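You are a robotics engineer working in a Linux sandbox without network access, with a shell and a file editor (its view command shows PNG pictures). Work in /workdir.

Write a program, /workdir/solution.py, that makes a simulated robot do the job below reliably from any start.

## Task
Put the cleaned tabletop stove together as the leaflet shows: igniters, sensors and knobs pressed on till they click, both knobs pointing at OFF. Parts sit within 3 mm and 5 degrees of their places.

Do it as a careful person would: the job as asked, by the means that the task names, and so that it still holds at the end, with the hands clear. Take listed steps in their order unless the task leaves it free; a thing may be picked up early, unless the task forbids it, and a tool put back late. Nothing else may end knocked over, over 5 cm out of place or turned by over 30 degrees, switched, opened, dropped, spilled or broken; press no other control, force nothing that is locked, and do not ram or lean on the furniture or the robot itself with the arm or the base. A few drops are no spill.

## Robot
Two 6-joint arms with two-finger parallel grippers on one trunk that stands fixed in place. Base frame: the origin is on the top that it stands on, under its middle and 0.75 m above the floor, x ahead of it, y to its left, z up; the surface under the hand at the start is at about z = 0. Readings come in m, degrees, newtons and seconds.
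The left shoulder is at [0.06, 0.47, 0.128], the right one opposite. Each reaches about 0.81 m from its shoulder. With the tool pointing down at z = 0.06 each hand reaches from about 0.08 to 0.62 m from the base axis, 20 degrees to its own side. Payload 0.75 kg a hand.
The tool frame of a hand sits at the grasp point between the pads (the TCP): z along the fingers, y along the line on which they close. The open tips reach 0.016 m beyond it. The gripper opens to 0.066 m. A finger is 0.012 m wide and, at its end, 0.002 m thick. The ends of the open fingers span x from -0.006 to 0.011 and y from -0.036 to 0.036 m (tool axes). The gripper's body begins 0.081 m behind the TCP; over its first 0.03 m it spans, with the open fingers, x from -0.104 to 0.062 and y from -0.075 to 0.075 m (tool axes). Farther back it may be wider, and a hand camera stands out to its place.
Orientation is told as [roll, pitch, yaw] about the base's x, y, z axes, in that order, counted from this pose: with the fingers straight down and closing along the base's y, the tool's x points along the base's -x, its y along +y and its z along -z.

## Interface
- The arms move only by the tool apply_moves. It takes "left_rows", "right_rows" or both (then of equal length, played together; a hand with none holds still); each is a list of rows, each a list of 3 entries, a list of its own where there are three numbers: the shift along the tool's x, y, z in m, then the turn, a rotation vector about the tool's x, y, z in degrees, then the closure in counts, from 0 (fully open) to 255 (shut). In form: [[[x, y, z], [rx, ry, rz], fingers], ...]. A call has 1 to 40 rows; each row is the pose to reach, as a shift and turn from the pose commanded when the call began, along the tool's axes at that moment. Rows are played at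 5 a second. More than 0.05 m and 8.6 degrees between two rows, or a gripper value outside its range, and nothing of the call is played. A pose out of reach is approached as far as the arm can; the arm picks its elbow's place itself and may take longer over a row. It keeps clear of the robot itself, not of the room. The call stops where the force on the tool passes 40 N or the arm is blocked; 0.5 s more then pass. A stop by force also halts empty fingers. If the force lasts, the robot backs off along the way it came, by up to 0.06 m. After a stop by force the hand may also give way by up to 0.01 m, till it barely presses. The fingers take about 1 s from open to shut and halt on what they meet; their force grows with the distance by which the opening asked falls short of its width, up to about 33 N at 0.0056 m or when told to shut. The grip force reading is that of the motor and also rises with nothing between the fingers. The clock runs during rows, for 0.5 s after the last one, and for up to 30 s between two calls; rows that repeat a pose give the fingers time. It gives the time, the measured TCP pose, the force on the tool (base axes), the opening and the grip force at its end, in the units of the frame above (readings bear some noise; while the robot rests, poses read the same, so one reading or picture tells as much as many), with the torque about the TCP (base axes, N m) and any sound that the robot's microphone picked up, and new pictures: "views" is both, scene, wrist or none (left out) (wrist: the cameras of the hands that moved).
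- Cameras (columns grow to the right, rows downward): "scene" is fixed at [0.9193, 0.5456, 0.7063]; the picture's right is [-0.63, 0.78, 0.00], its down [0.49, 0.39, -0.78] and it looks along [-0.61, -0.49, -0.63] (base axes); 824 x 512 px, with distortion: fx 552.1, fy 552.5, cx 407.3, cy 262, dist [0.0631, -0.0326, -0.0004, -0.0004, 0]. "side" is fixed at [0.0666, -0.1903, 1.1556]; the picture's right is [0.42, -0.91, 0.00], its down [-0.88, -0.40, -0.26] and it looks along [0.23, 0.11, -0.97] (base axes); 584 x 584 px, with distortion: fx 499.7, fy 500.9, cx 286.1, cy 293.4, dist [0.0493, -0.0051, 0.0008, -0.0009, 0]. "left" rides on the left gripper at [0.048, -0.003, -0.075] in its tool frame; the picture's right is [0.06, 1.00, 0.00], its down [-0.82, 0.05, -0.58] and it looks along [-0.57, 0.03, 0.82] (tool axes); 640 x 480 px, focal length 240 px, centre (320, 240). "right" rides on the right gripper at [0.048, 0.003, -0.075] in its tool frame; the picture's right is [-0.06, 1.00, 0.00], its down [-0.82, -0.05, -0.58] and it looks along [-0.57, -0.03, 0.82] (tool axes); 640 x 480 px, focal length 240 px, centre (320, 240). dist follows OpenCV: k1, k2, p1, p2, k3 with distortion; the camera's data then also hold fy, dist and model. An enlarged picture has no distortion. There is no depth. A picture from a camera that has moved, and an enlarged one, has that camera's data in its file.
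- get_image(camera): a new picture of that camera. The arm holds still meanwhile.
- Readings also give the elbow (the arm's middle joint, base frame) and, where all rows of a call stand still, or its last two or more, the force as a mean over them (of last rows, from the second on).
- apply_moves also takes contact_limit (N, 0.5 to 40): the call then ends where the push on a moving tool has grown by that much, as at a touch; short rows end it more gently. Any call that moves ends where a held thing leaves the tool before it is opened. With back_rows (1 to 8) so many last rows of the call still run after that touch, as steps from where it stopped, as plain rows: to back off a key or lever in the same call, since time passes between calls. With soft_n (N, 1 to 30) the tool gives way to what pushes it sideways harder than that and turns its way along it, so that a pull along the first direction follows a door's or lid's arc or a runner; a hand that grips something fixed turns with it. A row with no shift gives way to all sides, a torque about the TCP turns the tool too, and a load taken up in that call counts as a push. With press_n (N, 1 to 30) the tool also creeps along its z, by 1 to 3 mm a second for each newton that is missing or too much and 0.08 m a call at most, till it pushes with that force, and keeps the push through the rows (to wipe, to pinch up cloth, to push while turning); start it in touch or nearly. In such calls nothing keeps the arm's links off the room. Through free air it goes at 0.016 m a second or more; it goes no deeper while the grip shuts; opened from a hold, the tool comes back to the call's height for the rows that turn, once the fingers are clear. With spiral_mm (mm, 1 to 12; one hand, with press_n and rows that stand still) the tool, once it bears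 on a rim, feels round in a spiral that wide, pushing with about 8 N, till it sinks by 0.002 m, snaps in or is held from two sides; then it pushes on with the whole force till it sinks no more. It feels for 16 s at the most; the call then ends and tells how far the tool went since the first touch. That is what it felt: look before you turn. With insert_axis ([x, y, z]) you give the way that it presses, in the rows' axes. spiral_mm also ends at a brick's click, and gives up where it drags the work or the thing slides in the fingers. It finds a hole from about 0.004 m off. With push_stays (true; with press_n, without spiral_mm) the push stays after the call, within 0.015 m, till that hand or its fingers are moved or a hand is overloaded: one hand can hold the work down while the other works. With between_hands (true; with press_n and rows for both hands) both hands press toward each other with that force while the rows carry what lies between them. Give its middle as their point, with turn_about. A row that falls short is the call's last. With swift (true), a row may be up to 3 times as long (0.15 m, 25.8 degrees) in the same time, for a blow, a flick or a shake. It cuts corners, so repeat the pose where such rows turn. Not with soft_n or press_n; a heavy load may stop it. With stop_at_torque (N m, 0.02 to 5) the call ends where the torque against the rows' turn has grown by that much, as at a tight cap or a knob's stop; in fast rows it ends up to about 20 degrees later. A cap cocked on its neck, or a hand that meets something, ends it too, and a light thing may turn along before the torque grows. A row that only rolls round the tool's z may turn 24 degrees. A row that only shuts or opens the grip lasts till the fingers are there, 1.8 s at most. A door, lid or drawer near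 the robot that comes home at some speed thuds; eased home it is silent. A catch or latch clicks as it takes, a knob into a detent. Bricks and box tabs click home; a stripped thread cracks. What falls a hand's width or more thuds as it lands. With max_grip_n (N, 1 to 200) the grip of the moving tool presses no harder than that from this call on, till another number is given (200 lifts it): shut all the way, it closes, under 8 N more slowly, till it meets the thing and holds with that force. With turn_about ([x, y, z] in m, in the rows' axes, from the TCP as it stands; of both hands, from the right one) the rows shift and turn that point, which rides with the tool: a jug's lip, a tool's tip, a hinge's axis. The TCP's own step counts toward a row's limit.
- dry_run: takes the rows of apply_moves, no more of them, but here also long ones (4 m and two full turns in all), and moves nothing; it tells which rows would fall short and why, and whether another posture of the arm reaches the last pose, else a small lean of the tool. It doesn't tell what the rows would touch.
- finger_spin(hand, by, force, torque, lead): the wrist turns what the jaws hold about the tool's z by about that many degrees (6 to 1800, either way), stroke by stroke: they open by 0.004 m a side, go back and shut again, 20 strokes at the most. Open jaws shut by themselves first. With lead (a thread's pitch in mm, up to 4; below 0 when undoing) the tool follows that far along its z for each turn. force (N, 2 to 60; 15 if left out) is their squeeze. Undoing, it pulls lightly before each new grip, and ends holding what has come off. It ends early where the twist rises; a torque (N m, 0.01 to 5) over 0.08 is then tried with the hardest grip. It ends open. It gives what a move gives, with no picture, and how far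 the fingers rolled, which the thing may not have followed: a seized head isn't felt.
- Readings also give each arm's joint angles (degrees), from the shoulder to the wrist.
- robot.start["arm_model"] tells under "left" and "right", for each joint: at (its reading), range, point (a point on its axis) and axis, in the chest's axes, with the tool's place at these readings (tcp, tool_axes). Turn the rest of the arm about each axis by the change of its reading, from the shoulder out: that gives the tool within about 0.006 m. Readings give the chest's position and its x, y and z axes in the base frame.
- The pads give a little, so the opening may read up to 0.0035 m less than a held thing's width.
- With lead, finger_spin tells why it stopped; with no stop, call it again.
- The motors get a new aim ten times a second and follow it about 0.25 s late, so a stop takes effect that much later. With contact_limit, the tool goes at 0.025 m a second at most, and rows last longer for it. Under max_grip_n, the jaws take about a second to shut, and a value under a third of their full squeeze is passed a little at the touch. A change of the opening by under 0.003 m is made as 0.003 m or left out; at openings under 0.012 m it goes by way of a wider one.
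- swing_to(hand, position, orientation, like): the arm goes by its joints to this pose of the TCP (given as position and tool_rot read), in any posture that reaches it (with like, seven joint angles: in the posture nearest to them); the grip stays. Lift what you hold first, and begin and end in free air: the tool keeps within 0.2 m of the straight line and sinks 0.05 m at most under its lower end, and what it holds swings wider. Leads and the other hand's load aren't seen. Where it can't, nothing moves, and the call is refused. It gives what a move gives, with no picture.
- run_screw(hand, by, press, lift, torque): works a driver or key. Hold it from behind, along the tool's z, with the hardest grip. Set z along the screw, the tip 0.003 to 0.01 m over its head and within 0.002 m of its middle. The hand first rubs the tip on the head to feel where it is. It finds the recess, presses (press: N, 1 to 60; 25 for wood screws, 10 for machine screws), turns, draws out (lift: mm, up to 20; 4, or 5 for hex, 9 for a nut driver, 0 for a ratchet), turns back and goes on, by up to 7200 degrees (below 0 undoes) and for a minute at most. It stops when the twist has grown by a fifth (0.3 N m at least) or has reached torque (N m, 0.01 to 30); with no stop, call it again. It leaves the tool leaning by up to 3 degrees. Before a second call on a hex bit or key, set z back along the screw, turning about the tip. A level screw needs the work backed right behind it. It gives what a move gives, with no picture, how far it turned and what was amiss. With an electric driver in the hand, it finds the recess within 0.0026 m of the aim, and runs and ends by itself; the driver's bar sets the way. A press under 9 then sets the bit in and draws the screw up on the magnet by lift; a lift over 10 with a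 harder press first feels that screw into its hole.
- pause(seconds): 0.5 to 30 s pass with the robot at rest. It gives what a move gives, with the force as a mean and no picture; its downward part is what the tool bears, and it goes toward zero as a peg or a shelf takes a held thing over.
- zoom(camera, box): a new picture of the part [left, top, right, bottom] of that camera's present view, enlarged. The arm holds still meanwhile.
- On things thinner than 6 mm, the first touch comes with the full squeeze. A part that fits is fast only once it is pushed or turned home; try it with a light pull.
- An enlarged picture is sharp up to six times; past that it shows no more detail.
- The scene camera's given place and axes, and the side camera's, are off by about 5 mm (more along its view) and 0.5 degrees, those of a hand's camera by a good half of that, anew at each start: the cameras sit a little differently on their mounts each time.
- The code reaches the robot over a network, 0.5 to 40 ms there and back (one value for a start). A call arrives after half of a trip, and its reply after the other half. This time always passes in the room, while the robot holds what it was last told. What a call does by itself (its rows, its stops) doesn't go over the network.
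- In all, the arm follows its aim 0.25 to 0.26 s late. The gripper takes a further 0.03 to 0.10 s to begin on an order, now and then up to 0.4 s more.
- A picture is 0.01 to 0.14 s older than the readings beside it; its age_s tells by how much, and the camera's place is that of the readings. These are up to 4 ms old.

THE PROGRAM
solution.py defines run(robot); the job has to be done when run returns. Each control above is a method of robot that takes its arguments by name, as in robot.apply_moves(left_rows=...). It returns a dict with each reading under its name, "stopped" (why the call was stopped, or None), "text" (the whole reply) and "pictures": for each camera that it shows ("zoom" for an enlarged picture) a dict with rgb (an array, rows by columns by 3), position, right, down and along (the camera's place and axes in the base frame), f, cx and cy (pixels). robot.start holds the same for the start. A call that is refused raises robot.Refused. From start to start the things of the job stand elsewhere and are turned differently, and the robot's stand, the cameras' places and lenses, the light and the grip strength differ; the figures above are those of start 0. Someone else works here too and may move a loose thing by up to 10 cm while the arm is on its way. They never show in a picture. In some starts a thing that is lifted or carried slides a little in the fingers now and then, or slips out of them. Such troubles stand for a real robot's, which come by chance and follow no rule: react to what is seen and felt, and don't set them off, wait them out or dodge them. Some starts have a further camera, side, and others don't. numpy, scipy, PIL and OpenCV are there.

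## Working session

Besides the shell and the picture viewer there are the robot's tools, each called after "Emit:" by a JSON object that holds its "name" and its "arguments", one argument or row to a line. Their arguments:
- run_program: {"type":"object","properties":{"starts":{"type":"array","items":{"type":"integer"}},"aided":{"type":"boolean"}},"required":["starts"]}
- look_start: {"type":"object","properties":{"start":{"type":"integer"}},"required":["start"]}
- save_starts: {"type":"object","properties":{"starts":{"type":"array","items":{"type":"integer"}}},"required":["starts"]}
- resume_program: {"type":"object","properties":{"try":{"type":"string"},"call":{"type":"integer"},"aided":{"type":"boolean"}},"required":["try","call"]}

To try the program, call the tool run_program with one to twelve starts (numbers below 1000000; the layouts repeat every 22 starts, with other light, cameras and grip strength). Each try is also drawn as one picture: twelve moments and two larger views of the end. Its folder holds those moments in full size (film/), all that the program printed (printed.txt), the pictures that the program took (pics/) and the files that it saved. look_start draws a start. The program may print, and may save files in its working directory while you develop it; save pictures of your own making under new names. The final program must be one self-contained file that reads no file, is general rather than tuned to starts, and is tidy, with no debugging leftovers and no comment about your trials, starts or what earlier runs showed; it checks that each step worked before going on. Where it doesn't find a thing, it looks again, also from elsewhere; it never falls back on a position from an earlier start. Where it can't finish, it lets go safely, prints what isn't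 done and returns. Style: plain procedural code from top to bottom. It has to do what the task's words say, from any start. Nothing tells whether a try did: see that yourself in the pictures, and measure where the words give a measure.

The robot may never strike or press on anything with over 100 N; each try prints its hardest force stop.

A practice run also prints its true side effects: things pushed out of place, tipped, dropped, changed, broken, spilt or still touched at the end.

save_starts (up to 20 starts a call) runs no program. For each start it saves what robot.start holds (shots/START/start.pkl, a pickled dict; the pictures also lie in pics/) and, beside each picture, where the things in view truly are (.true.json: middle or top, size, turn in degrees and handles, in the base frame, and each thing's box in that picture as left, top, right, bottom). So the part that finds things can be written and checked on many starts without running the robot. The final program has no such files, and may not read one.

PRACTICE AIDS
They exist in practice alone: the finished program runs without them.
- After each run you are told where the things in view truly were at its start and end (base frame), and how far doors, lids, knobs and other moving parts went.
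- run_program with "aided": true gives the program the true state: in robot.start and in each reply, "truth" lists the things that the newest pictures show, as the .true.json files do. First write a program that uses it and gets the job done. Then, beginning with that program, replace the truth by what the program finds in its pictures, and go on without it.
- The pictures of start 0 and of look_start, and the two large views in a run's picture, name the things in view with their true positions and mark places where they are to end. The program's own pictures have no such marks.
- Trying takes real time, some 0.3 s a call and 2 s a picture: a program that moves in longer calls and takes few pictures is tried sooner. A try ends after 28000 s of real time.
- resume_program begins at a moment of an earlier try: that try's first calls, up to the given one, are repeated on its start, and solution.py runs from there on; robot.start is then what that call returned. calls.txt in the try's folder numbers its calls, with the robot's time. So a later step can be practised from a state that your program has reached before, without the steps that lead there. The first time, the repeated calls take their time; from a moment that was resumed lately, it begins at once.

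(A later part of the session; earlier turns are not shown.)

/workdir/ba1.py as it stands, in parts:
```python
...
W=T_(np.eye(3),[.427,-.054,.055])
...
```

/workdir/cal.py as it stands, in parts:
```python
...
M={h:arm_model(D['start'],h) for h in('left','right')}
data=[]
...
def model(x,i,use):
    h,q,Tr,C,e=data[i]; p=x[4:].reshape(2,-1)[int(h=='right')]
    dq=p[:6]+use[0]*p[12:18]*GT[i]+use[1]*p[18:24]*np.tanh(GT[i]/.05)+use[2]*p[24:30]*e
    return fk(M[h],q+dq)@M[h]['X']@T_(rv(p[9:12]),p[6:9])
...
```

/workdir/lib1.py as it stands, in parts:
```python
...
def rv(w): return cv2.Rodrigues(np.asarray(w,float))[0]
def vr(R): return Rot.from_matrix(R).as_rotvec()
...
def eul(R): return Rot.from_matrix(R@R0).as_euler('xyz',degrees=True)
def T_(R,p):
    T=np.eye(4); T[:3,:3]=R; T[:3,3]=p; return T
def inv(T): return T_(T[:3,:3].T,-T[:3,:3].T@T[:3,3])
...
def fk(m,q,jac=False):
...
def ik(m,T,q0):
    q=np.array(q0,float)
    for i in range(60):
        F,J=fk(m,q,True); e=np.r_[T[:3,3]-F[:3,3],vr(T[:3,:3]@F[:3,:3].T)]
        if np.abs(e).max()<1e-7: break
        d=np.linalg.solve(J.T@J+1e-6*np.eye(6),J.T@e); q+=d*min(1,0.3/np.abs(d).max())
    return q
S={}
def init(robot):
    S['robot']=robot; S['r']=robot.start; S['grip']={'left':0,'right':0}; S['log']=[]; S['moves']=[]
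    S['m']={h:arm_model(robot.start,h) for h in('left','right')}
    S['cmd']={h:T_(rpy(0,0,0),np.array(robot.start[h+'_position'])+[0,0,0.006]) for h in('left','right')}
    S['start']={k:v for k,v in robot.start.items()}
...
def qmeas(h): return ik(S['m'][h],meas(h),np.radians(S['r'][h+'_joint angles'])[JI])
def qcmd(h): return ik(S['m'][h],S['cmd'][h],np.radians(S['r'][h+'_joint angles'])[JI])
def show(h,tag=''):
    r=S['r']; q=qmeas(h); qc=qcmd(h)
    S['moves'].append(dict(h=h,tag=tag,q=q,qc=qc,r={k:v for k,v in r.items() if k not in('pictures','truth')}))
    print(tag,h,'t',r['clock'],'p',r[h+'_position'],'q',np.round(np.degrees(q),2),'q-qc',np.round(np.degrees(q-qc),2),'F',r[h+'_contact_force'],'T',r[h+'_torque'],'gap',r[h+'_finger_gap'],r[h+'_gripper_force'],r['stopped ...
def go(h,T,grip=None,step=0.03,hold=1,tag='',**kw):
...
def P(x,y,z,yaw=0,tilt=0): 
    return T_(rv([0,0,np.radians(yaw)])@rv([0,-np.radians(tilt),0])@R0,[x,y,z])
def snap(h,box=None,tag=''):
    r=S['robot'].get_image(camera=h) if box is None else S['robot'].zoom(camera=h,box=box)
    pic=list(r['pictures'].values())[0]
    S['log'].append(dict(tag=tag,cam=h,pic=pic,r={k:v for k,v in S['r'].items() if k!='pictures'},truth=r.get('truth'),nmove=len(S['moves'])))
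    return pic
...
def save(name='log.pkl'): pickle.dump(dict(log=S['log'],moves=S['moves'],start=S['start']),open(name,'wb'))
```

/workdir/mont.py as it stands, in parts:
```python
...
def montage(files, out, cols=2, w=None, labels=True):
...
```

```bash
cd /workdir; python3 - <<'E'
import json,collections
d=collections.defaultdict(set); y=collections.defaultdict(list)
for s in range(20):
    for x in json.load(open(f'shots/{s}/pics/000_scene.true.json'))['things']: d[x['name']].add(tuple(x['size'])); y[x['name']].append(x['yaw'])
for k in d: print(k,d[k],min(y[k]),max(y[k]))
print(sorted(y['stove knob'])); print(sorted(y['pan support']))
E
cat > cal2.py <<'E'
from cal import *
def res2(x,use):
    Ws=T_(rv([0,0,x[3]]),W[:3,3]+x[:3]); out=[]
    for i in range(len(data)):
        C=data[i][3].copy(); C[:3,3]*=1+x[-1]
        A=model(x[:-1],i,use)@inv(M[data[i][0]]['X']); B=Ws@C@inv(M[data[i][0]]['X'])
        out.append(np.r_[(B[:3,3]-A[:3,3])*1e3,np.degrees(vr(B[:3,:3]@A[:3,:3].T))*3])
    return np.array(out)
for use in((0,0,0),(1,0,0),(1,1,1)):
    pri=np.r_[[.02]*3,.05,np.tile(np.r_[[.05]*6,[.003]*3,[.006]*3,[.02]*6,[.02]*6,[.3]*6],2),.05]
    r=least_squares(lambda x:np.r_[res2(x,use).ravel()/.3,x/pri],np.zeros(65),x_scale=pri,loss='soft_l1',max_nfev=15); e=res2(r.x,use)
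    print(use,'rms mm',np.sqrt((e[:,:3]**2).mean(0)),'deg',np.sqrt((e[:,3:]**2).mean(0))/3,'stove',W[:3,3]+r.x[:3],np.degrees(r.x[3]),'scale',r.x[-1])
    for p in r.x[4:-1].reshape(2,-1): print(' off',np.round(np.degrees(p[:6]),2),'cam',np.round(p[6:9]*1e3,1),np.round(np.degrees(p[9:12]),2),'comp',np.round(np.degrees(p[12:18]),2),'lash',np.round(np.degrees(p[18:24]),2),np.round(p[24:],2))
    if use==(1,0,0):
        for i in range(len(data)): print(data[i][0],np.round(e[i,:3],1),np.round(e[i,3:]/3,2))
E
python3 cal2.py
```

```text
drip ring {(0.132, 0.132, 0.015)} -102.0 -74.0
large burner base {(0.056, 0.056, 0.028)} -125.0 -56.0
large flame ring {(0.056, 0.056, 0.016)} -122.0 -65.0
large burner cap {(0.057, 0.057, 0.014)} -121.0 -62.0
pan support {(0.146, 0.146, 0.067)} -96.0 -83.0
knob bezel {(0.042, 0.042, 0.008)} -119.0 -58.0
small burner base {(0.044, 0.044, 0.028)} -121.0 -60.0
small flame ring {(0.044, 0.044, 0.016)} -120.0 -66.0
small burner cap {(0.045, 0.045, 0.014)} -123.0 -59.0
igniter {(0.012, 0.012, 0.034)} -179.0 180.0
flame sensor {(0.012, 0.012, 0.034)} -179.0 180.0
stove knob {(0.036, 0.036, 0.025)} -159.0 -90.0
[-159.0, -146.0, -143.0, -141.0, -137.0, -129.0, -125.0, -121.0, -121.0, -118.0, -117.0, -117.0, -115.0, -112.0, -102.0, -97.0, -95.0, -94.0, -93.0, -90.0]
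[-96.0, -95.0, -95.0, -95.0, -95.0, -94.0, -94.0, -94.0, -93.0, -92.0, -91.0, -91.0, -91.0, -91.0, -91.0, -91.0, -91.0, -90.0, -90.0, -90.0, -90.0, -90.0, -90.0, -90.0, -89.0, -89.0, -89.0, -89.0, -89.0, -88.0, -88.0, -88.0, -88.0, -88.0, -88.0, -87.0, -86.0, -86.0, -86.0, -83.0]
left [[ 0.0608 -0.8166 -0.574   0.0479]
 [ 0.9982  0.049   0.0359 -0.0031]
 [-0.0012 -0.5751  0.8181 -0.0749]
 [ 0.      0.      0.      1.    ]] [0.0002 0.0002 0.0002]
right [[-0.0587 -0.8163 -0.5747  0.0467]
 [ 0.9983 -0.048  -0.0336  0.0024]
 [-0.0001 -0.5757  0.8177 -0.0744]
 [ 0.      0.      0.      1.    ]] [0.0003 0.0005 0.0002]
(0, 0, 0) rms mm [0.4081 0.4486 0.8549] deg [0.1818 0.1397 0.0655] stove [ 0.4281 -0.0585  0.0599] -0.3225031250479806 scale 0.025580561072818506
 off [-0.13  0.05 -0.45  1.6  -0.87 -2.26] cam [-0.7  3.1  4.7] [-0.27 -0.06  0.01] comp [-0. -0. -0.  0.  0. -0.] lash [ 0.  0. -0. -0. -0.  0.] [-0.  0.  0. -0.  0.  0.]
 off [ 0.29  0.04 -0.1  -1.9   1.21  2.89] cam [-0.7  0.2  0.4] [-0.07 -0.09 -0.  ] comp [0. 0. 0. 0. 0. 0.] lash [0. 0. 0. 0. 0. 0.] [0. 0. 0. 0. 0. 0.]
(1, 0, 0) rms mm [1.5884 1.4226 1.0685] deg [0.2426 0.1749 0.0689] stove [ 0.4259 -0.0567  0.0597] -0.006194379174085809 scale 0.026488447575421226
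 off [ 0.04  0.05 -0.17  1.54 -1.02 -1.78] cam [-0.1  0.7  1.2] [-0.07 -0.03  0.01] comp [ 0.    0.03 -0.15 -0.16 -0.05  0.  ] lash [-0.  0.  0.  0. -0.  0.] [ 0. -0. -0. -0.  0. -0.]
 off [ 0.56 -0.17  0.09 -1.94  1.11  2.84] cam [-0.5  0.2  0.2] [-0.02 -0.06  0.01] comp [-0.    0.02 -0.02 -0.03 -0.03 -0.  ] lash [0. 0. 0. 0. 0. 0.] [0. 0. 0. 0. 0. 0.]
left [-1.2 -0.1 -1.3] [-0.13 -0.02 -0.  ]
left [ 0.1  0.5 -0.2] [-0.15  0.1  -0.03]
left [-0.3  0.3 -0.3] [-0.17 -0.02 -0.02]
left [ 1.9  4.3 -0.1] [ 0.09 -0.25 -0.02]
left [-3.8 -0.8 -0.1] [-0.2   0.3   0.01]
left [-0.   0.1  0.8] [ 0.   -0.13 -0.06]
left [ 0.9 -0.3  1.2] [ 0.08 -0.1   0.02]
left [ 1.3 -0.   1.5] [ 0.11 -0.18  0.02]
left [-0.7 -0.6 -0.7] [-0.1   0.1  -0.02]
left [-0.7 -0.6 -0.7] [-0.11  0.1  -0.05]
left [ 1.8  3.4 -1.1] [ 0.19 -0.17  0.  ]
left [-0.2 -1.3 -0.2] [ 0.04 -0.16 -0.02]
left [2.6 3.8 0.3] [ 0.39 -0.13  0.1 ]
left [2.3 3.7 1.6] [ 0.48 -0.31  0.13]
left [ 1.6  3.1 -1.8] [ 0.1  -0.18 -0.  ]
left [-0.7 -1.6 -0.9] [-0.23  0.06 -0.01]
left [-5.1 -0.8  1.7] [-0.25  0.18  0.01]
left [-5.1 -0.6  1.8] [-0.25  0.2  -0.01]
left [0.5 0.8 4.1] [-1.09 -0.73  0.07]
right [-0.1  0.2  0.2] [-0.01  0.03 -0.02]
right [-0.  -0.   0.1] [ 0.06 -0.01  0.01]
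right [ 0.1 -0.3  0.3] [ 0.11 -0.13  0.1 ]
right [-0.2 -0.6  0.3] [ 0.   -0.23 -0.02]
right [0.3 0.1 0.2] [-0.03  0.03 -0.04]
right [0.8 0.1 0.3] [ 0.09 -0.09  0.1 ]
right [0.1 0.4 0.1] [-0.1  0.  -0.1]
right [ 0.7  0.3 -0.2] [ 0.24 -0.02  0.28]
right [-0.2 -0.2 -0.5] [-0.05 -0.03  0.01]
right [-0.1 -0.2  0. ] [ 0.01  0.03 -0.01]
right [-0.3 -0.3 -0.3] [-0.09 -0.1  -0.04]
right [-0.2  0.4 -0.5] [-0.06 -0.   -0.04]
right [ 0.2 -0.5 -0.7] [-0.3  -0.08 -0.08]
right [ 0.2 -0.8 -0.5] [-0.2  -0.03 -0.05]
right [-0.6 -0.1 -0.2] [-0.21 -0.06 -0.08]
right [-0.7  0.4 -0.8] [-0.05  0.04 -0.03]
right [ 0.8 -0.1  0.8] [-0.02  0.09 -0.04]
right [0.3 0.2 1.1] [-0.01 -0.02 -0.03]
right [0.  0.3 0.5] [-0.05  0.01  0.05]
(1, 1, 1) rms mm [1.3195 1.0553 0.7442] deg [0.1911 0.1187 0.1043] stove [ 0.4254 -0.0565  0.0599] 0.019087666496817035 scale 0.02499673124383384
 off [ 0.06  0.26 -0.03  1.57 -1.   -1.76] cam [-0.2  0.7  1.2] [-0.04 -0.04  0.01] comp [-0.   -0.01 -0.1  -0.08 -0.06 -0.  ] lash [-0.    0.04 -0.   -0.5  -0.24 -0.  ] [ 0.03 -0.04  0.   -0.02 -0.01  0.01]
 off [ 0.58 -0.16  0.1  -1.85  1.03  2.81] cam [-0.5  0.2  0.1] [-0.02 -0.06  0.01] comp [ 0.    0.02 -0.01 -0.02 -0.02 -0.  ] lash [-0.   -0.03  0.02 -0.08 -0.06 -0.  ] [-0.    0.01 -0.01 -0.    0.   -0.01]
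```

```bash
cd /workdir; cat > cal2.py <<'E'
from cal import *
def gn(f,x,pri,its=6,sc=1.):
    for it in range(its):
        e=f(x); J=np.array([(f(x+np.eye(len(x))[k]*pri[k]*1e-3)-e)/1e-3 if pri[k]>0 else 0*e for k in range(len(x))]).T
        w=1/np.sqrt(1+(e/sc)**2); u=x/np.where(pri>0,pri,1)
        x=x-pri*np.linalg.solve(J.T@(J*w[:,None])+np.eye(len(x)),J.T@(w*e)+u)
    return x
def res2(x,use):
    Ws=T_(rv([0,0,x[3]]),W[:3,3]+x[:3]); out=[]
    for i in range(len(data)):
        C=data[i][3].copy(); C[:3,3]*=1+x[-1]
        A=model(x[:-1],i,use)@inv(M[data[i][0]]['X']); B=Ws@C@inv(M[data[i][0]]['X'])
        out.append(np.r_[(B[:3,3]-A[:3,3])*1e3,np.degrees(vr(B[:3,:3]@A[:3,:3].T))*3])
    return np.array(out)
for use in((0,0,0),(1,0,0),(1,1,0),(1,1,1)):
    pri=np.r_[[.02]*3,.05,np.tile(np.r_[[.05]*6,[.003]*3,[.006]*3,[.02*use[0]]*6,[.02*use[1]]*6,[.3*use[2]]*6],2),.05]
    x=gn(lambda x:res2(x,use).ravel()/.3,np.zeros(65),pri); e=res2(x,use)
    print(use,'rms mm',np.sqrt((e[:,:3]**2).mean(0)),'deg',np.sqrt((e[:,3:]**2).mean(0))/3,'stove',W[:3,3]+x[:3],np.degrees(x[3]),'scale',x[-1])
    for p in x[4:-1].reshape(2,-1): print(' off',np.round(np.degrees(p[:6]),2),'cam',np.round(p[6:9]*1e3,1),np.round(np.degrees(p[9:12]),2),'comp',np.round(np.degrees(p[12:18]),2),'lash',np.round(np.degrees(p[18:24]),2),np.round(p[24:],2))
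    if use==(1,0,0):
        for i in range(len(data)): print(data[i][0],np.round(e[i,:3],1),np.round(e[i,3:]/3,2))
E
python3 cal2.py | tail -n +9
```

```text
(0, 0, 0) rms mm [0.1968 0.1969 0.7704] deg [0.1671 0.1175 0.0653] stove [ 0.4289 -0.0593  0.0577] -0.4186631499687125 scale 0.023032064941294294
 off [-0.14  0.2  -0.45  1.6  -0.87 -2.36] cam [-0.5  3.1  6.6] [-0.45 -0.11 -0.03] comp [0. 0. 0. 0. 0. 0.] lash [0. 0. 0. 0. 0. 0.] [0. 0. 0. 0. 0. 0.]
 off [ 0.16  0.13 -0.03 -1.88  1.11  2.86] cam [-0.6 -0.7  1.7] [-0.14 -0.11 -0.02] comp [0. 0. 0. 0. 0. 0.] lash [0. 0. 0. 0. 0. 0.] [0. 0. 0. 0. 0. 0.]
(1, 0, 0) rms mm [0.1943 0.2004 0.7353] deg [0.1561 0.1094 0.0646] stove [ 0.4292 -0.0593  0.0576] -0.41932993753205405 scale 0.023410018175141562
 off [-0.16  0.36 -1.09  1.59 -0.86 -2.39] cam [-0.5  3.2  6.5] [-0.45 -0.12 -0.03] comp [ 0.   -0.02  0.18  0.04 -0.3   0.03] lash [0. 0. 0. 0. 0. 0.] [0. 0. 0. 0. 0. 0.]
 off [ 0.15  0.15  0.87 -1.91  1.15  2.85] cam [-0.7 -0.9  1.8] [-0.13 -0.08  0.  ] comp [ 0.    0.   -0.29  0.03  0.22 -0.01] lash [0. 0. 0. 0. 0. 0.] [0. 0. 0. 0. 0. 0.]
left [-0.6 -0.1 -0.4] [-0.05 -0.07  0.01]
left [-0.1  0.2 -0. ] [ 0.01  0.12 -0.01]
left [-0.3  0.1 -0.1] [ 0.02 -0.04 -0.01]
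left [-0.3 -0.   0.1] [ 0.03 -0.07 -0.  ]
left [-0.1 -0.  -0.1] [0.03 0.02 0.03]
left [-0.1 -0.1  0.5] [ 0.   -0.04 -0.07]
left [-0.  -0.1  0.2] [0.09 0.04 0.02]
left [0.3 0.1 0.1] [ 0.06  0.02 -0.01]
left [ 0.1 -0.2  0.1] [ 0.03  0.03 -0.02]
left [ 0.1  0.  -0.1] [ 0.03  0.03 -0.04]
left [ 0.  -0.5 -0.2] [ 0.06 -0.01  0.01]
left [ 0.1 -0.  -0.3] [ 0.08 -0.12 -0.02]
left [ 0.2  0.1 -0.3] [0.   0.05 0.04]
left [-0.2  0.3 -0.2] [-0.03 -0.08 -0.01]
left [ 0.1  0.  -0.4] [-0.06 -0.    0.01]
left [ 0.1  0.2 -0.4] [-0.05  0.03 -0.01]
left [ 0.1 -0.   0.9] [0.   0.03 0.02]
left [0.1 0.1 1. ] [ 0.    0.02 -0.  ]
left [ 0.1 -0.1  3.7] [-0.87 -0.55  0.09]
right [-0.1  0.4 -0. ] [-0.    0.04 -0.01]
right [-0.1  0.1  0. ] [0.05 0.02 0.02]
right [ 0.  -0.1  0.4] [ 0.1  -0.1   0.11]
right [-0.1 -0.2  0.4] [ 0.07 -0.2  -0.01]
right [0.2 0.2 0.3] [-0.1  -0.01 -0.03]
right [ 0.1 -0.2  0.2] [ 0.09 -0.09  0.12]
right [-0.1  0.1  0. ] [-0.13  0.05 -0.09]
right [ 0.2 -0.5 -0.5] [0.2  0.01 0.3 ]
right [-0.1  0.  -0.3] [-0.04 -0.02  0.02]
right [ 0.  -0.1  0. ] [ 0.01  0.05 -0.01]
right [-0.  -0.  -0.1] [ 0.01 -0.08 -0.03]
right [-0.2 -0.  -0.6] [-0.09  0.03 -0.03]
right [ 0.2 -0.1 -0.4] [-0.13 -0.07 -0.03]
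right [ 0.1 -0.1 -0.1] [0.02 0.01 0.01]
right [ 0.1  0.  -0.1] [-0.07 -0.03 -0.07]
right [-0.2  0.1 -0.8] [-0.06  0.07 -0.03]
right [ 0.6 -0.2  1. ] [-0.09 -0.01 -0.04]
right [-0.1  0.1  1. ] [-0.09 -0.09 -0.02]
right [-0.1  0.6  0.2] [-0.01  0.01  0.05]
(1, 1, 0) rms mm [0.1926 0.2019 0.7346] deg [0.1561 0.1089 0.0647] stove [ 0.4292 -0.0593  0.0576] -0.4178110303539157 scale 0.023407654470388364
 off [-0.16  0.3  -0.95  1.59 -0.85 -2.39] cam [-0.5  3.2  6.6] [-0.45 -0.12 -0.03] comp [ 0.   -0.02  0.18  0.09 -0.3   0.01] lash [ 0.    0.05 -0.15 -0.01  0.    0.15] [0. 0. 0. 0. 0. 0.]
 off [ 0.15  0.12  0.76 -1.92  1.15  2.85] cam [-0.7 -0.9  1.8] [-0.12 -0.08  0.  ] comp [ 0.    0.   -0.29  0.07  0.22 -0.01] lash [ 0.    0.02  0.12 -0.02 -0.01 -0.11] [0. 0. 0. 0. 0. 0.]
(1, 1, 1) rms mm [0.1913 0.2064 0.4588] deg [0.1035 0.0794 0.0638] stove [ 0.4291 -0.0591  0.0574] -0.4138452459957953 scale 0.023252433588671222
 off [-0.14  0.53 -1.39  1.52 -0.78 -2.37] cam [-0.5  3.1  6.7] [-0.49 -0.17 -0.07] comp [ 0.   -0.05  0.34  0.2  -0.47  0.01] lash [ 0.    0.08 -0.22  0.02 -0.03  0.29] [ 0.01 -0.02  0.    0.01 -0.01  0.  ]
 off [ 0.17  0.17  0.64 -1.93  1.15  2.87] cam [-0.6 -0.9  1.9] [-0.13 -0.07  0.01] comp [ 0.    0.   -0.25 -0.06  0.24 -0.01] lash [ 0.    0.03  0.1  -0.01  0.   -0.11] [ 0.01 -0.01 -0.03  0.1  -0.05  0.01]
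```

```bash
cd /workdir; cat > lib2.py <<'E'
OFF={'left':np.radians([-0.14,0.2,-0.45,1.6,-0.87,-2.36]),'right':np.radians([0.16,0.13,-0.03,-1.88,1.11,2.86])}
def toread(h,T):
    m=S['m'][h]; q=ik(m,T,qmeas(h)); return fk(m,q-OFF[h])
def true(h): return fk(S['m'][h],qmeas(h)+OFF[h])
def got(h,T,fix=0,**kw):
    Tr=toread(h,T); go(h,Tr,**kw)
    m=S['m'][h]; qd=ik(m,Tr,qmeas(h))
    for i in range(fix):
        go(h,fk(m,qcmd(h)+qd-qmeas(h)),hold=1,tag='fix')
def swing(h,T):
    r=S['robot'].swing_to(hand=h,position=list(map(float,T[:3,3])),orientation=list(map(float,eul(T[:3,:3])))); S['r']=r; S['cmd'][h]=T; show(h,'swing')
E
cat > exp.py <<'E'
def run(robot):
    init(robot)
    swing('right',P(.3,-.45,.22)); swing('left',P(.3,.3,.22))
    for h,p in (('left',(.39,.06,.13,-60)),('right',(.36,-.13,.13,75))):
        got(h,P(*p))
        for g in (0,60,120,170,210,240,255):
            go(h,S['cmd'][h],grip=g,hold=3); snap(h,[200,120,440,300],'fing'); snap(h,None,'fingfull')
        if h=='left':
            got(h,P(.36,.09,.10,-50)); got(h,P(.36,.09,.08,-50),fix=1); snap(h,None,'push')
            C=S['cmd'][h].copy()
            for k in range(1,22):
                go(h,T_(np.eye(3),[0,0,-.003*k])@C,tag=f'push{k*3}')
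                if k%5==0: snap(h,None,'push')
                if S['r']['stopped'] or S['r'][h+'_contact_force'][2]>30: break
            go(h,C); go(h,T_(np.eye(3),[0,0,.02])@C); go(h,C)
            r=go(h,T_(np.eye(3),[0,0,-.03])@C,step=.003,contact_limit=6); print(r['text'][:300])
            S['cmd'][h]=C
            r=go(h,C,hold=8,press_n=15); print(r['text'][:400]); snap(h,None,'push')
            r=go(h,T_(np.eye(3),[0,0,.04])@C)
            swing(h,P(.3,.3,.22))
    go('right',S['cmd']['right'],grip=0,hold=3)
    got('right',P(.25,-.2,.25,90,55))
    go('left',S['cmd']['left'],grip=100,hold=3)
    for yaw in (0,-45,-90):
        got('left',P(.25,.12,.25,yaw)); snap('right',None,'look'); snap('right',[240,160,400,280],'look')
    save()
E
cat lib1.py lib2.py exp.py > solution.py
```

```text
(no output)
```

Emit:
{"name": "run_program", "arguments": {
  "starts": [0],
  "aided": true
}}

```text
start 0: the program ran to its end; ended at 64 s after 80 calls; force stops 0; side effects: none; picture: runs/006_start0/film.png
truly, at the start (base frame, m): drip ring middle [0.502, 0.245, 0.008], turned -85.0 degrees; large burner base middle [0.244, 0.388, 0.014], turned -118.0 degrees; large flame ring middle [0.341, 0.398, 0.008], turned -87.0 degrees; large burner cap middle [0.323, 0.48, 0.007], turned -78.0 degrees; pan support middle [0.268, 0.241, 0.034], turned -89.0 degrees; knob bezel middle [0.122, 0.071, 0.004], turned -58.0 degrees; drip ring middle [0.527, -0.347, 0.008], turned -93.0 degrees; small burner base middle [0.277, -0.49, 0.014], turned -106.0 degrees; small flame ring middle [0.357, -0.485, 0.008], turned -74.0 degrees; small burner cap middle [0.443, -0.473, 0.007], turned -85.0 degrees; pan support middle [0.205, -0.351, 0.034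], turned -95.0 degrees; knob bezel middle [0.325, -0.337, 0.004], turned -101.0 degrees; igniter middle [0.183, -0.075, 0.017], turned -176.0 degrees; flame sensor middle [0.186, 0.012, 0.017], turned -143.0 degrees; stove knob middle [0.213, 0.071, 0.013], turned -121.0 degrees; igniter middle [0.246, -0.048, 0.017], turned -175.0 degrees
truly, at the end (base frame, m): drip ring middle [0.502, 0.245, 0.008], turned -85.0 degrees; large burner base middle [0.244, 0.388, 0.014], turned -118.0 degrees; large flame ring middle [0.341, 0.398, 0.008], turned -87.0 degrees; large burner cap middle [0.323, 0.48, 0.007], turned -78.0 degrees; pan support middle [0.268, 0.241, 0.034], turned -89.0 degrees; knob bezel middle [0.122, 0.071, 0.004], turned -58.0 degrees; drip ring middle [0.527, -0.347, 0.008], turned -93.0 degrees; small burner base middle [0.277, -0.49, 0.014], turned -106.0 degrees; small flame ring middle [0.357, -0.485, 0.008], turned -74.0 degrees; small burner cap middle [0.443, -0.473, 0.007], turned -85.0 degrees; pan support middle [0.205, -0.351, 0.034], turned -95.0 degrees; knob bezel middle [0.325, -0.337, 0.004], turned -101.0 degrees; igniter middle [0.183, -0.075, 0.017], turned -176.0 degrees; flame sensor middle [0.186, 0.012, 0.017], turned -143.0 degrees; stove knob middle [0.213, 0.071, 0.013], turned -121.0 degrees; igniter middle [0.246, -0.048, 0.017], turned -175.0 degrees
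.01] gap 0.0659 0.1 None
 right t 41.2 p [0.3561, -0.1272, 0.1248] q [ 48.45  20.14  82.34   1.73  77.36 -29.08] q-qc [ 0.01  0.11  1.03 -0.13 -0.13  0.22] F [-3.1, -3.5, -0.9] T [0.07, -0.01, 0.0] gap 0.0659 0.0 None
 right t 42.8 p [0.3558, -0.1268, 0.1249] q [ 48.41  20.17  82.28   1.96  77.42 -29.67] q-qc [-0.03  0.15  0.96  0.1  -0.07 -0.37] F [-1.4, -0.6, -0.2] T [-0.04, -0.02, 0.04] gap 0.05 0.1 None
 right t 44.4 p [0.3561, -0.1268, 0.125] q [ 48.45  20.23  82.16   1.82  77.51 -29.51] q-qc [ 0.01  0.2   0.85 -0.04  0.01 -0.2 ] F [-1.7, -1.5, -0.7] T [0.05, -0.05, 0.0] gap 0.0349 0.0 None
 right t 45.9 p [0.3564, -0.1268, 0.1251] q [ 48.46  20.23  82.14   1.73  77.48 -29.48] q-qc [ 0.02  0.2   0.83 -0.13 -0.01 -0.17] F [-2.5, -2.2, -1.9] T [0.07, 0.0, 0.01] gap 0.022 0.1 None
 right t 47.5 p [0.3563, -0.1266, 0.125] q [ 48.42  20.23  82.17   1.87  77.42 -29.54] q-qc [-0.02  0.2   0.86  0.01 -0.08 -0.24] F [-1.1, -1.7, -1.0] T [-0.01, 0.01, 0.03] gap 0.0119 0.0 None
 right t 49.1 p [0.3566, -0.1266, 0.1251] q [ 48.39  20.26  82.1    1.87  77.46 -29.47] q-qc [-0.05  0.23  0.79  0.01 -0.04 -0.17] F [-1.3, -1.2, -0.4] T [0.1, 0.01, -0.01] gap 0.004 0.2 None
 right t 50.5 p [0.3568, -0.1266, 0.1251] q [ 48.41  20.25  82.11   1.78  77.4  -29.43] q-qc [-0.03  0.22  0.8  -0.08 -0.09 -0.13] F [-1.6, -1.7, -0.1] T [0.03, 0.05, -0.01] gap 0.0 26.0 None
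 right t 52.7 p [0.3567, -0.1264, 0.1252] q [ 48.44  20.26  82.07   1.78  77.43 -29.41] q-qc [-0.    0.24  0.76 -0.08 -0.07 -0.1 ] F [-1.7, -1.6, -0.4] T [0.09, 0.01, 0.02] gap 0.0659 0.1 None
 right t 55.2 p [0.2546, -0.1968, 0.2488] q [ 29.23 -24.86 127.25  57.29  58.54 -85.45] q-qc [ 0.13  0.97  0.05 -0.51  0.06 -0.03] F [1.3, 2.3, 1.3] T [-0.02, -0.08, -0.06] gap 0.0659 0.1 None
 left t 57.1 p [0.2996, 0.2996, 0.2137] q [ 35.43 -11.52 105.45   0.06  87.19  35.18] q-qc [ 0.09  0.76  0.46  0.03 -0.14 -0.12] F [0.0, -0.8, -1.0] T [-0.03, -0.11, 0.02] gap 0.04 0.2 None
 left t 59.3 p [0.2515, 0.1271, 0.2435] q [61.54  8.1  76.87 -1.34 97.16 63.56] q-qc [-0.13  0.44  0.52  0.22  0.03 -0.29] F [-1.2, 3.4, -2.1] T [-0.13, 0.0, 0.0] gap 0.04 0.1 None
 left t 61.5 p [0.2518, 0.1273, 0.2437] q [61.6   8.12 76.8  -1.59 97.25 18.86] q-qc [-0.07  0.45  0.46  0.    0.1   0.01] F [-0.1, -0.1, -0.3] T [0.06, 0.01, 0.03] gap 0.04 0.1 None
 left t 63.6 p [0.2524, 0.1273, 0.2438] q [ 61.57   8.14  76.76  -1.7   97.22 -25.97] q-qc [-0.11  0.48  0.41 -0.08  0.07  0.18] F [0.4, -0.4, 0.9] T [-0.03, 0.02, -0.02] gap 0.04 0.1 None
```

```bash
cd /workdir; sed -n 4,75p runs/006_start0/printed.txt | sed -e 's/ q \[[^]]*\]//' | grep -v '^right_\|elbow\|chest' | cut -c1-220; python3 - <<'E'
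import pickle,mont
D=pickle.load(open('runs/006_start0/log.pkl','rb'))
f=[l['pic']['rgb'][:,:,::-1] for l in D['log'] if l['tag']=='fing']
k=[l['pic']['rgb'][:,:,::-1] for l in D['log'] if l['tag']=='look']
mont.montage([f[0],f[2],f[4],f[6],f[7],f[13]]+k[1::2],'tmp/a.png',3)
E
```

```text
 left t 7.0 p [0.3889, 0.0681, 0.1231] q-qc [-0.06  0.2   0.9   0.18 -0.26  0.33] F [-3.1, 3.8, 0.1] T [-0.06, 0.0, 0.01] gap 0.0659 0.1 None
 left t 8.6 p [0.3892, 0.0678, 0.1235] q-qc [-0.06  0.3   0.65  0.17 -0.12  0.02] F [-4.6, 4.5, -0.6] T [-0.1, -0.08, -0.01] gap 0.05 0.1 None
 left t 10.1 p [0.3892, 0.0677, 0.1233] q-qc [-0.05  0.33  0.64  0.17 -0.14  0.03] F [-1.5, 1.1, 0.0] T [0.03, 0.03, -0.04] gap 0.0349 0.1 None
 left t 11.7 p [0.3892, 0.0677, 0.1232] q-qc [-0.05  0.33  0.66  0.17 -0.15  0.03] F [-1.2, 2.0, 0.9] T [0.05, 0.04, -0.03] gap 0.022 0.1 None
 left t 13.3 p [0.3893, 0.0677, 0.1231] q-qc [-0.06  0.34  0.65  0.17 -0.16  0.02] F [-2.2, 2.2, -1.1] T [-0.04, -0.06, 0.02] gap 0.0119 0.1 None
 left t 14.7 p [0.3894, 0.0676, 0.1231] q-qc [-0.07  0.38  0.58  0.17 -0.13  0.02] F [-1.1, 2.5, -0.5] T [-0.08, -0.03, 0.0] gap 0.004 0.0 None
 left t 16.1 p [0.3894, 0.0676, 0.123] q-qc [-0.07  0.38  0.6   0.17 -0.15  0.02] F [-2.7, 1.1, -0.4] T [-0.09, -0.02, -0.01] gap 0.0 25.7 None
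 left t 17.3 p [0.361, 0.1005, 0.0846] q-qc [-0.34  1.91 -0.19 -0.04  0.66 -0.64] F [4.5, -4.5, -0.6] T [0.09, 0.07, 0.01] gap 0.0 25.6 None
 left t 18.2 p [0.3613, 0.0979, 0.0762] q-qc [-0.19  0.81 -0.67 -0.03  0.85 -0.31] F [1.7, -1.8, 1.0] T [0.12, 0.07, -0.02] gap 0.0 25.9 None
fix left t 19.2 p [0.3601, 0.0976, 0.0738] q-qc [-0.24  1.38 -0.49 -0.08  0.68 -0.24] F [2.4, -2.4, 1.4] T [0.04, 0.05, 0.0] gap 0.0 25.8 None
push3 left t 20.1 p [0.3601, 0.0976, 0.0738] q-qc [-0.23  1.01 -0.47 -0.09  0.74 -0.03] F [1.2, -0.9, 7.0] T [0.09, 0.11, 0.0] gap 0.0 26.0 None
push6 left t 21.1 p [0.36, 0.0976, 0.0738] q-qc [-0.22  0.69 -0.53 -0.1   0.92 -0.01] F [1.0, 0.2, 9.0] T [0.1, 0.13, 0.01] gap 0.0 26.1 None
push9 left t 22.0 p [0.36, 0.0977, 0.0738] q-qc [-0.22  0.36 -0.57 -0.12  1.1  -0.01] F [-1.3, 3.2, 12.6] T [0.16, 0.22, -0.03] gap 0.0 26.0 None
push12 left t 22.9 p [0.3599, 0.0978, 0.0738] q-qc [-0.25 -0.06 -0.47 -0.04  1.11 -0.07] F [0.0, 2.9, 14.2] T [0.22, 0.24, -0.01] gap 0.0 26.2 None
push15 left t 23.8 p [0.3599, 0.0978, 0.0738] q-qc [-0.24 -0.39 -0.53 -0.05  1.29 -0.16] F [-2.4, 4.1, 17.5] T [0.25, 0.25, 0.01] gap 0.0 25.7 None
push18 left t 24.8 p [0.3598, 0.0978, 0.0739] q-qc [-0.23 -0.67 -0.68 -0.05  1.63 -0.16] F [-4.4, 8.0, 20.2] T [0.3, 0.32, -0.03] gap 0.0 25.9 None
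push21 left t 25.7 p [0.3598, 0.0979, 0.0739] q-qc [-0.23 -1.15 -0.48 -0.08  1.51 -0.14] F [-4.4, 6.8, 24.0] T [0.34, 0.34, 0.0] gap 0.0 25.9 None
push24 left t 26.7 p [0.3597, 0.0979, 0.0739] q-qc [-0.21 -1.5  -0.51 -0.09  1.68 -0.13] F [-7.4, 10.5, 28.8] T [0.43, 0.39, 0.01] gap 0.0 26.1 None
push27 left t 27.6 p [0.3597, 0.098, 0.0739] q-qc [-0.22 -1.79 -0.63 -0.1   1.99 -0.14] F [-7.9, 10.8, 32.9] T [0.44, 0.45, 0.02] gap 0.0 25.8 None
 left t 28.5 p [0.3572, 0.0992, 0.0761] q-qc [-0.07  0.39  0.72 -0.11  0.07 -0.04] F [-2.0, 3.2, -0.6] T [-0.08, -0.07, 0.02] gap 0.0 25.5 None
 left t 29.4 p [0.357, 0.0998, 0.0871] q-qc [-0.09  1.43  0.77 -0.13  0.08  0.03] F [-0.7, -0.4, -1.7] T [-0.11, -0.1, -0.01] gap 0.0 26.4 None
 left t 30.4 p [0.359, 0.0969, 0.0803] q-qc [-0.06  0.37 -0.09 -0.14  0.41 -0.03] F [-0.6, -0.2, 0.3] T [0.1, 0.06, -0.02] gap 0.0 26.0 None
 left t 31.8 p [0.3592, 0.0968, 0.0741] q-qc [-0.07 -1.15 -2.33 -0.1   4.16 -0.15] F [0.0, -0.2, 0.3] T [-0.09, -0.1, 0.03] gap 0.0 25.9 stopped in row 4 (left hand): the force on the tool changed by as much as was asked
clock: 31.8
left_position: [0.3592, 0.0968, 0.0741]
left_tool_rot: [1.7, 0.7, -48.1]
left_contact_force: [0.0, -0.2, 0.3]
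left_torque: [-0.09, -0.1, 0.03]
left_finger_gap: 0.0
left_gripper_force: 25.9
left_joint angles: [52.0, 28.4, 0.0, 79.1, -1.7, 73.4, 4.4]
rig
 left t 34.1 p [0.3586, 0.0974, 0.0741] q-qc [-0.05  0.41  1.08 -0.17 -1.1   0.03] F [-4.6, 4.9, 15.0] T [0.16, 0.15, -0.03] gap 0.0 25.9 None
clock: 34.1
left_position: [0.3586, 0.0974, 0.0741]
left_tool_rot: [1.7, 0.4, -48.1]
left_contact_force: [-4.6, 4.9, 15.0]
left_mean force: [-3.77, 4.76, 14.16]
left_torque: [0.16, 0.15, -0.03]
left_finger_gap: 0.0
left_gripper_force: 25.9
left_joint angles: [52.0, 28.0, 0.0, 79.7, -1.7, 72.8, 4.4]
 left t 35.3 p [0.3572, 0.0993, 0.0911] q-qc [-0.04  2.36  2.38 -0.21 -2.14  0.25] F [0.3, -0.5, -2.5] T [-0.13, -0.06, 0.01] gap 0.0 26.0 None
swing left t 36.7 p [0.3018, 0.2976, 0.2145] q-qc [ 0.38  1.22 -0.15 -0.31 -0.12 -0.1 ] F [2.6, -2.0, 0.6] T [-0.02, -0.13, -0.01] gap 0.0 25.8 None
 right t 39.9 p [0.3562, -0.1281, 0.1245] q-qc [-0.11  0.04  1.2  -0.04 -0.18  0.17] F [-1.8, -4.1, -0.6] T [0.09, -0.03, -0.01] gap 0.0659 0.1 None
 right t 41.2 p [0.3561, -0.1272, 0.1248] q-qc [ 0.01  0.11  1.03 -0.13 -0.13  0.22] F [-3.1, -3.5, -0.9] T [0.07, -0.01, 0.0] gap 0.0659 0.0 None
 right t 42.8 p [0.3558, -0.1268, 0.1249] q-qc [-0.03  0.15  0.96  0.1  -0.07 -0.37] F [-1.4, -0.6, -0.2] T [-0.04, -0.02, 0.04] gap 0.05 0.1 None
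 right t 44.4 p [0.3561, -0.1268, 0.125] q-qc [ 0.01  0.2   0.85 -0.04  0.01 -0.2 ] F [-1.7, -1.5, -0.7] T [0.05, -0.05, 0.0] gap 0.0349 0.0 None
 right t 45.9 p [0.3564, -0.1268, 0.1251] q-qc [ 0.02  0.2   0.83 -0.13 -0.01 -0.17] F [-2.5, -2.2, -1.9] T [0.07, 0.0, 0.01] gap 0.022 0.1 None
 right t 47.5 p [0.3563, -0.1266, 0.125] q-qc [-0.02  0.2   0.86  0.01 -0.08 -0.24] F [-1.1, -1.7, -1.0] T [-0.01, 0.01, 0.03] gap 0.0119 0.0 None
 right t 49.1 p [0.3566, -0.1266, 0.1251] q-qc [-0.05  0.23  0.79  0.01 -0.04 -0.17] F [-1.3, -1.2, -0.4] T [0.1, 0.01, -0.01] gap 0.004 0.2 None
 right t 50.5 p [0.3568, -0.1266, 0.1251] q-qc [-0.03  0.22  0.8  -0.08 -0.09 -0.13] F [-1.6, -1.7, -0.1] T [0.03, 0.05, -0.01] gap 0.0 26.0 None
 right t 52.7 p [0.3567, -0.1264, 0.1252] q-qc [-0.    0.24  0.76 -0.08 -0.07 -0.1 ] F [-1.7, -1.6, -0.4] T [0.09, 0.01, 0.02] gap 0.0659 0.1 None
 right t 55.2 p [0.2546, -0.1968, 0.2488] q-qc [ 0.13  0.97  0.05 -0.51  0.06 -0.03] F [1.3, 2.3, 1.3] T [-0.02, -0.08, -0.06] gap 0.0659 0.1 None
 left t 57.1 p [0.2996, 0.2996, 0.2137] q-qc [ 0.09  0.76  0.46  0.03 -0.14 -0.12] F [0.0, -0.8, -1.0] T [-0.03, -0.11, 0.02] gap 0.04 0.2 None
 left t 59.3 p [0.2515, 0.1271, 0.2435] q-qc [-0.13  0.44  0.52  0.22  0.03 -0.29] F [-1.2, 3.4, -2.1] T [-0.13, 0.0, 0.0] gap 0.04 0.1 None
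 left t 61.5 p [0.2518, 0.1273, 0.2437] q-qc [-0.07  0.45  0.46  0.    0.1   0.01] F [-0.1, -0.1, -0.3] T [0.06, 0.01, 0.03] gap 0.04 0.1 None
 left t 63.6 p [0.2524, 0.1273, 0.2438] q-qc [-0.11  0.48  0.41 -0.08  0.07  0.18] F [0.4, -0.4, 0.9] T [-0.03, 0.02, -0.02] gap 0.04 0.1 None
```

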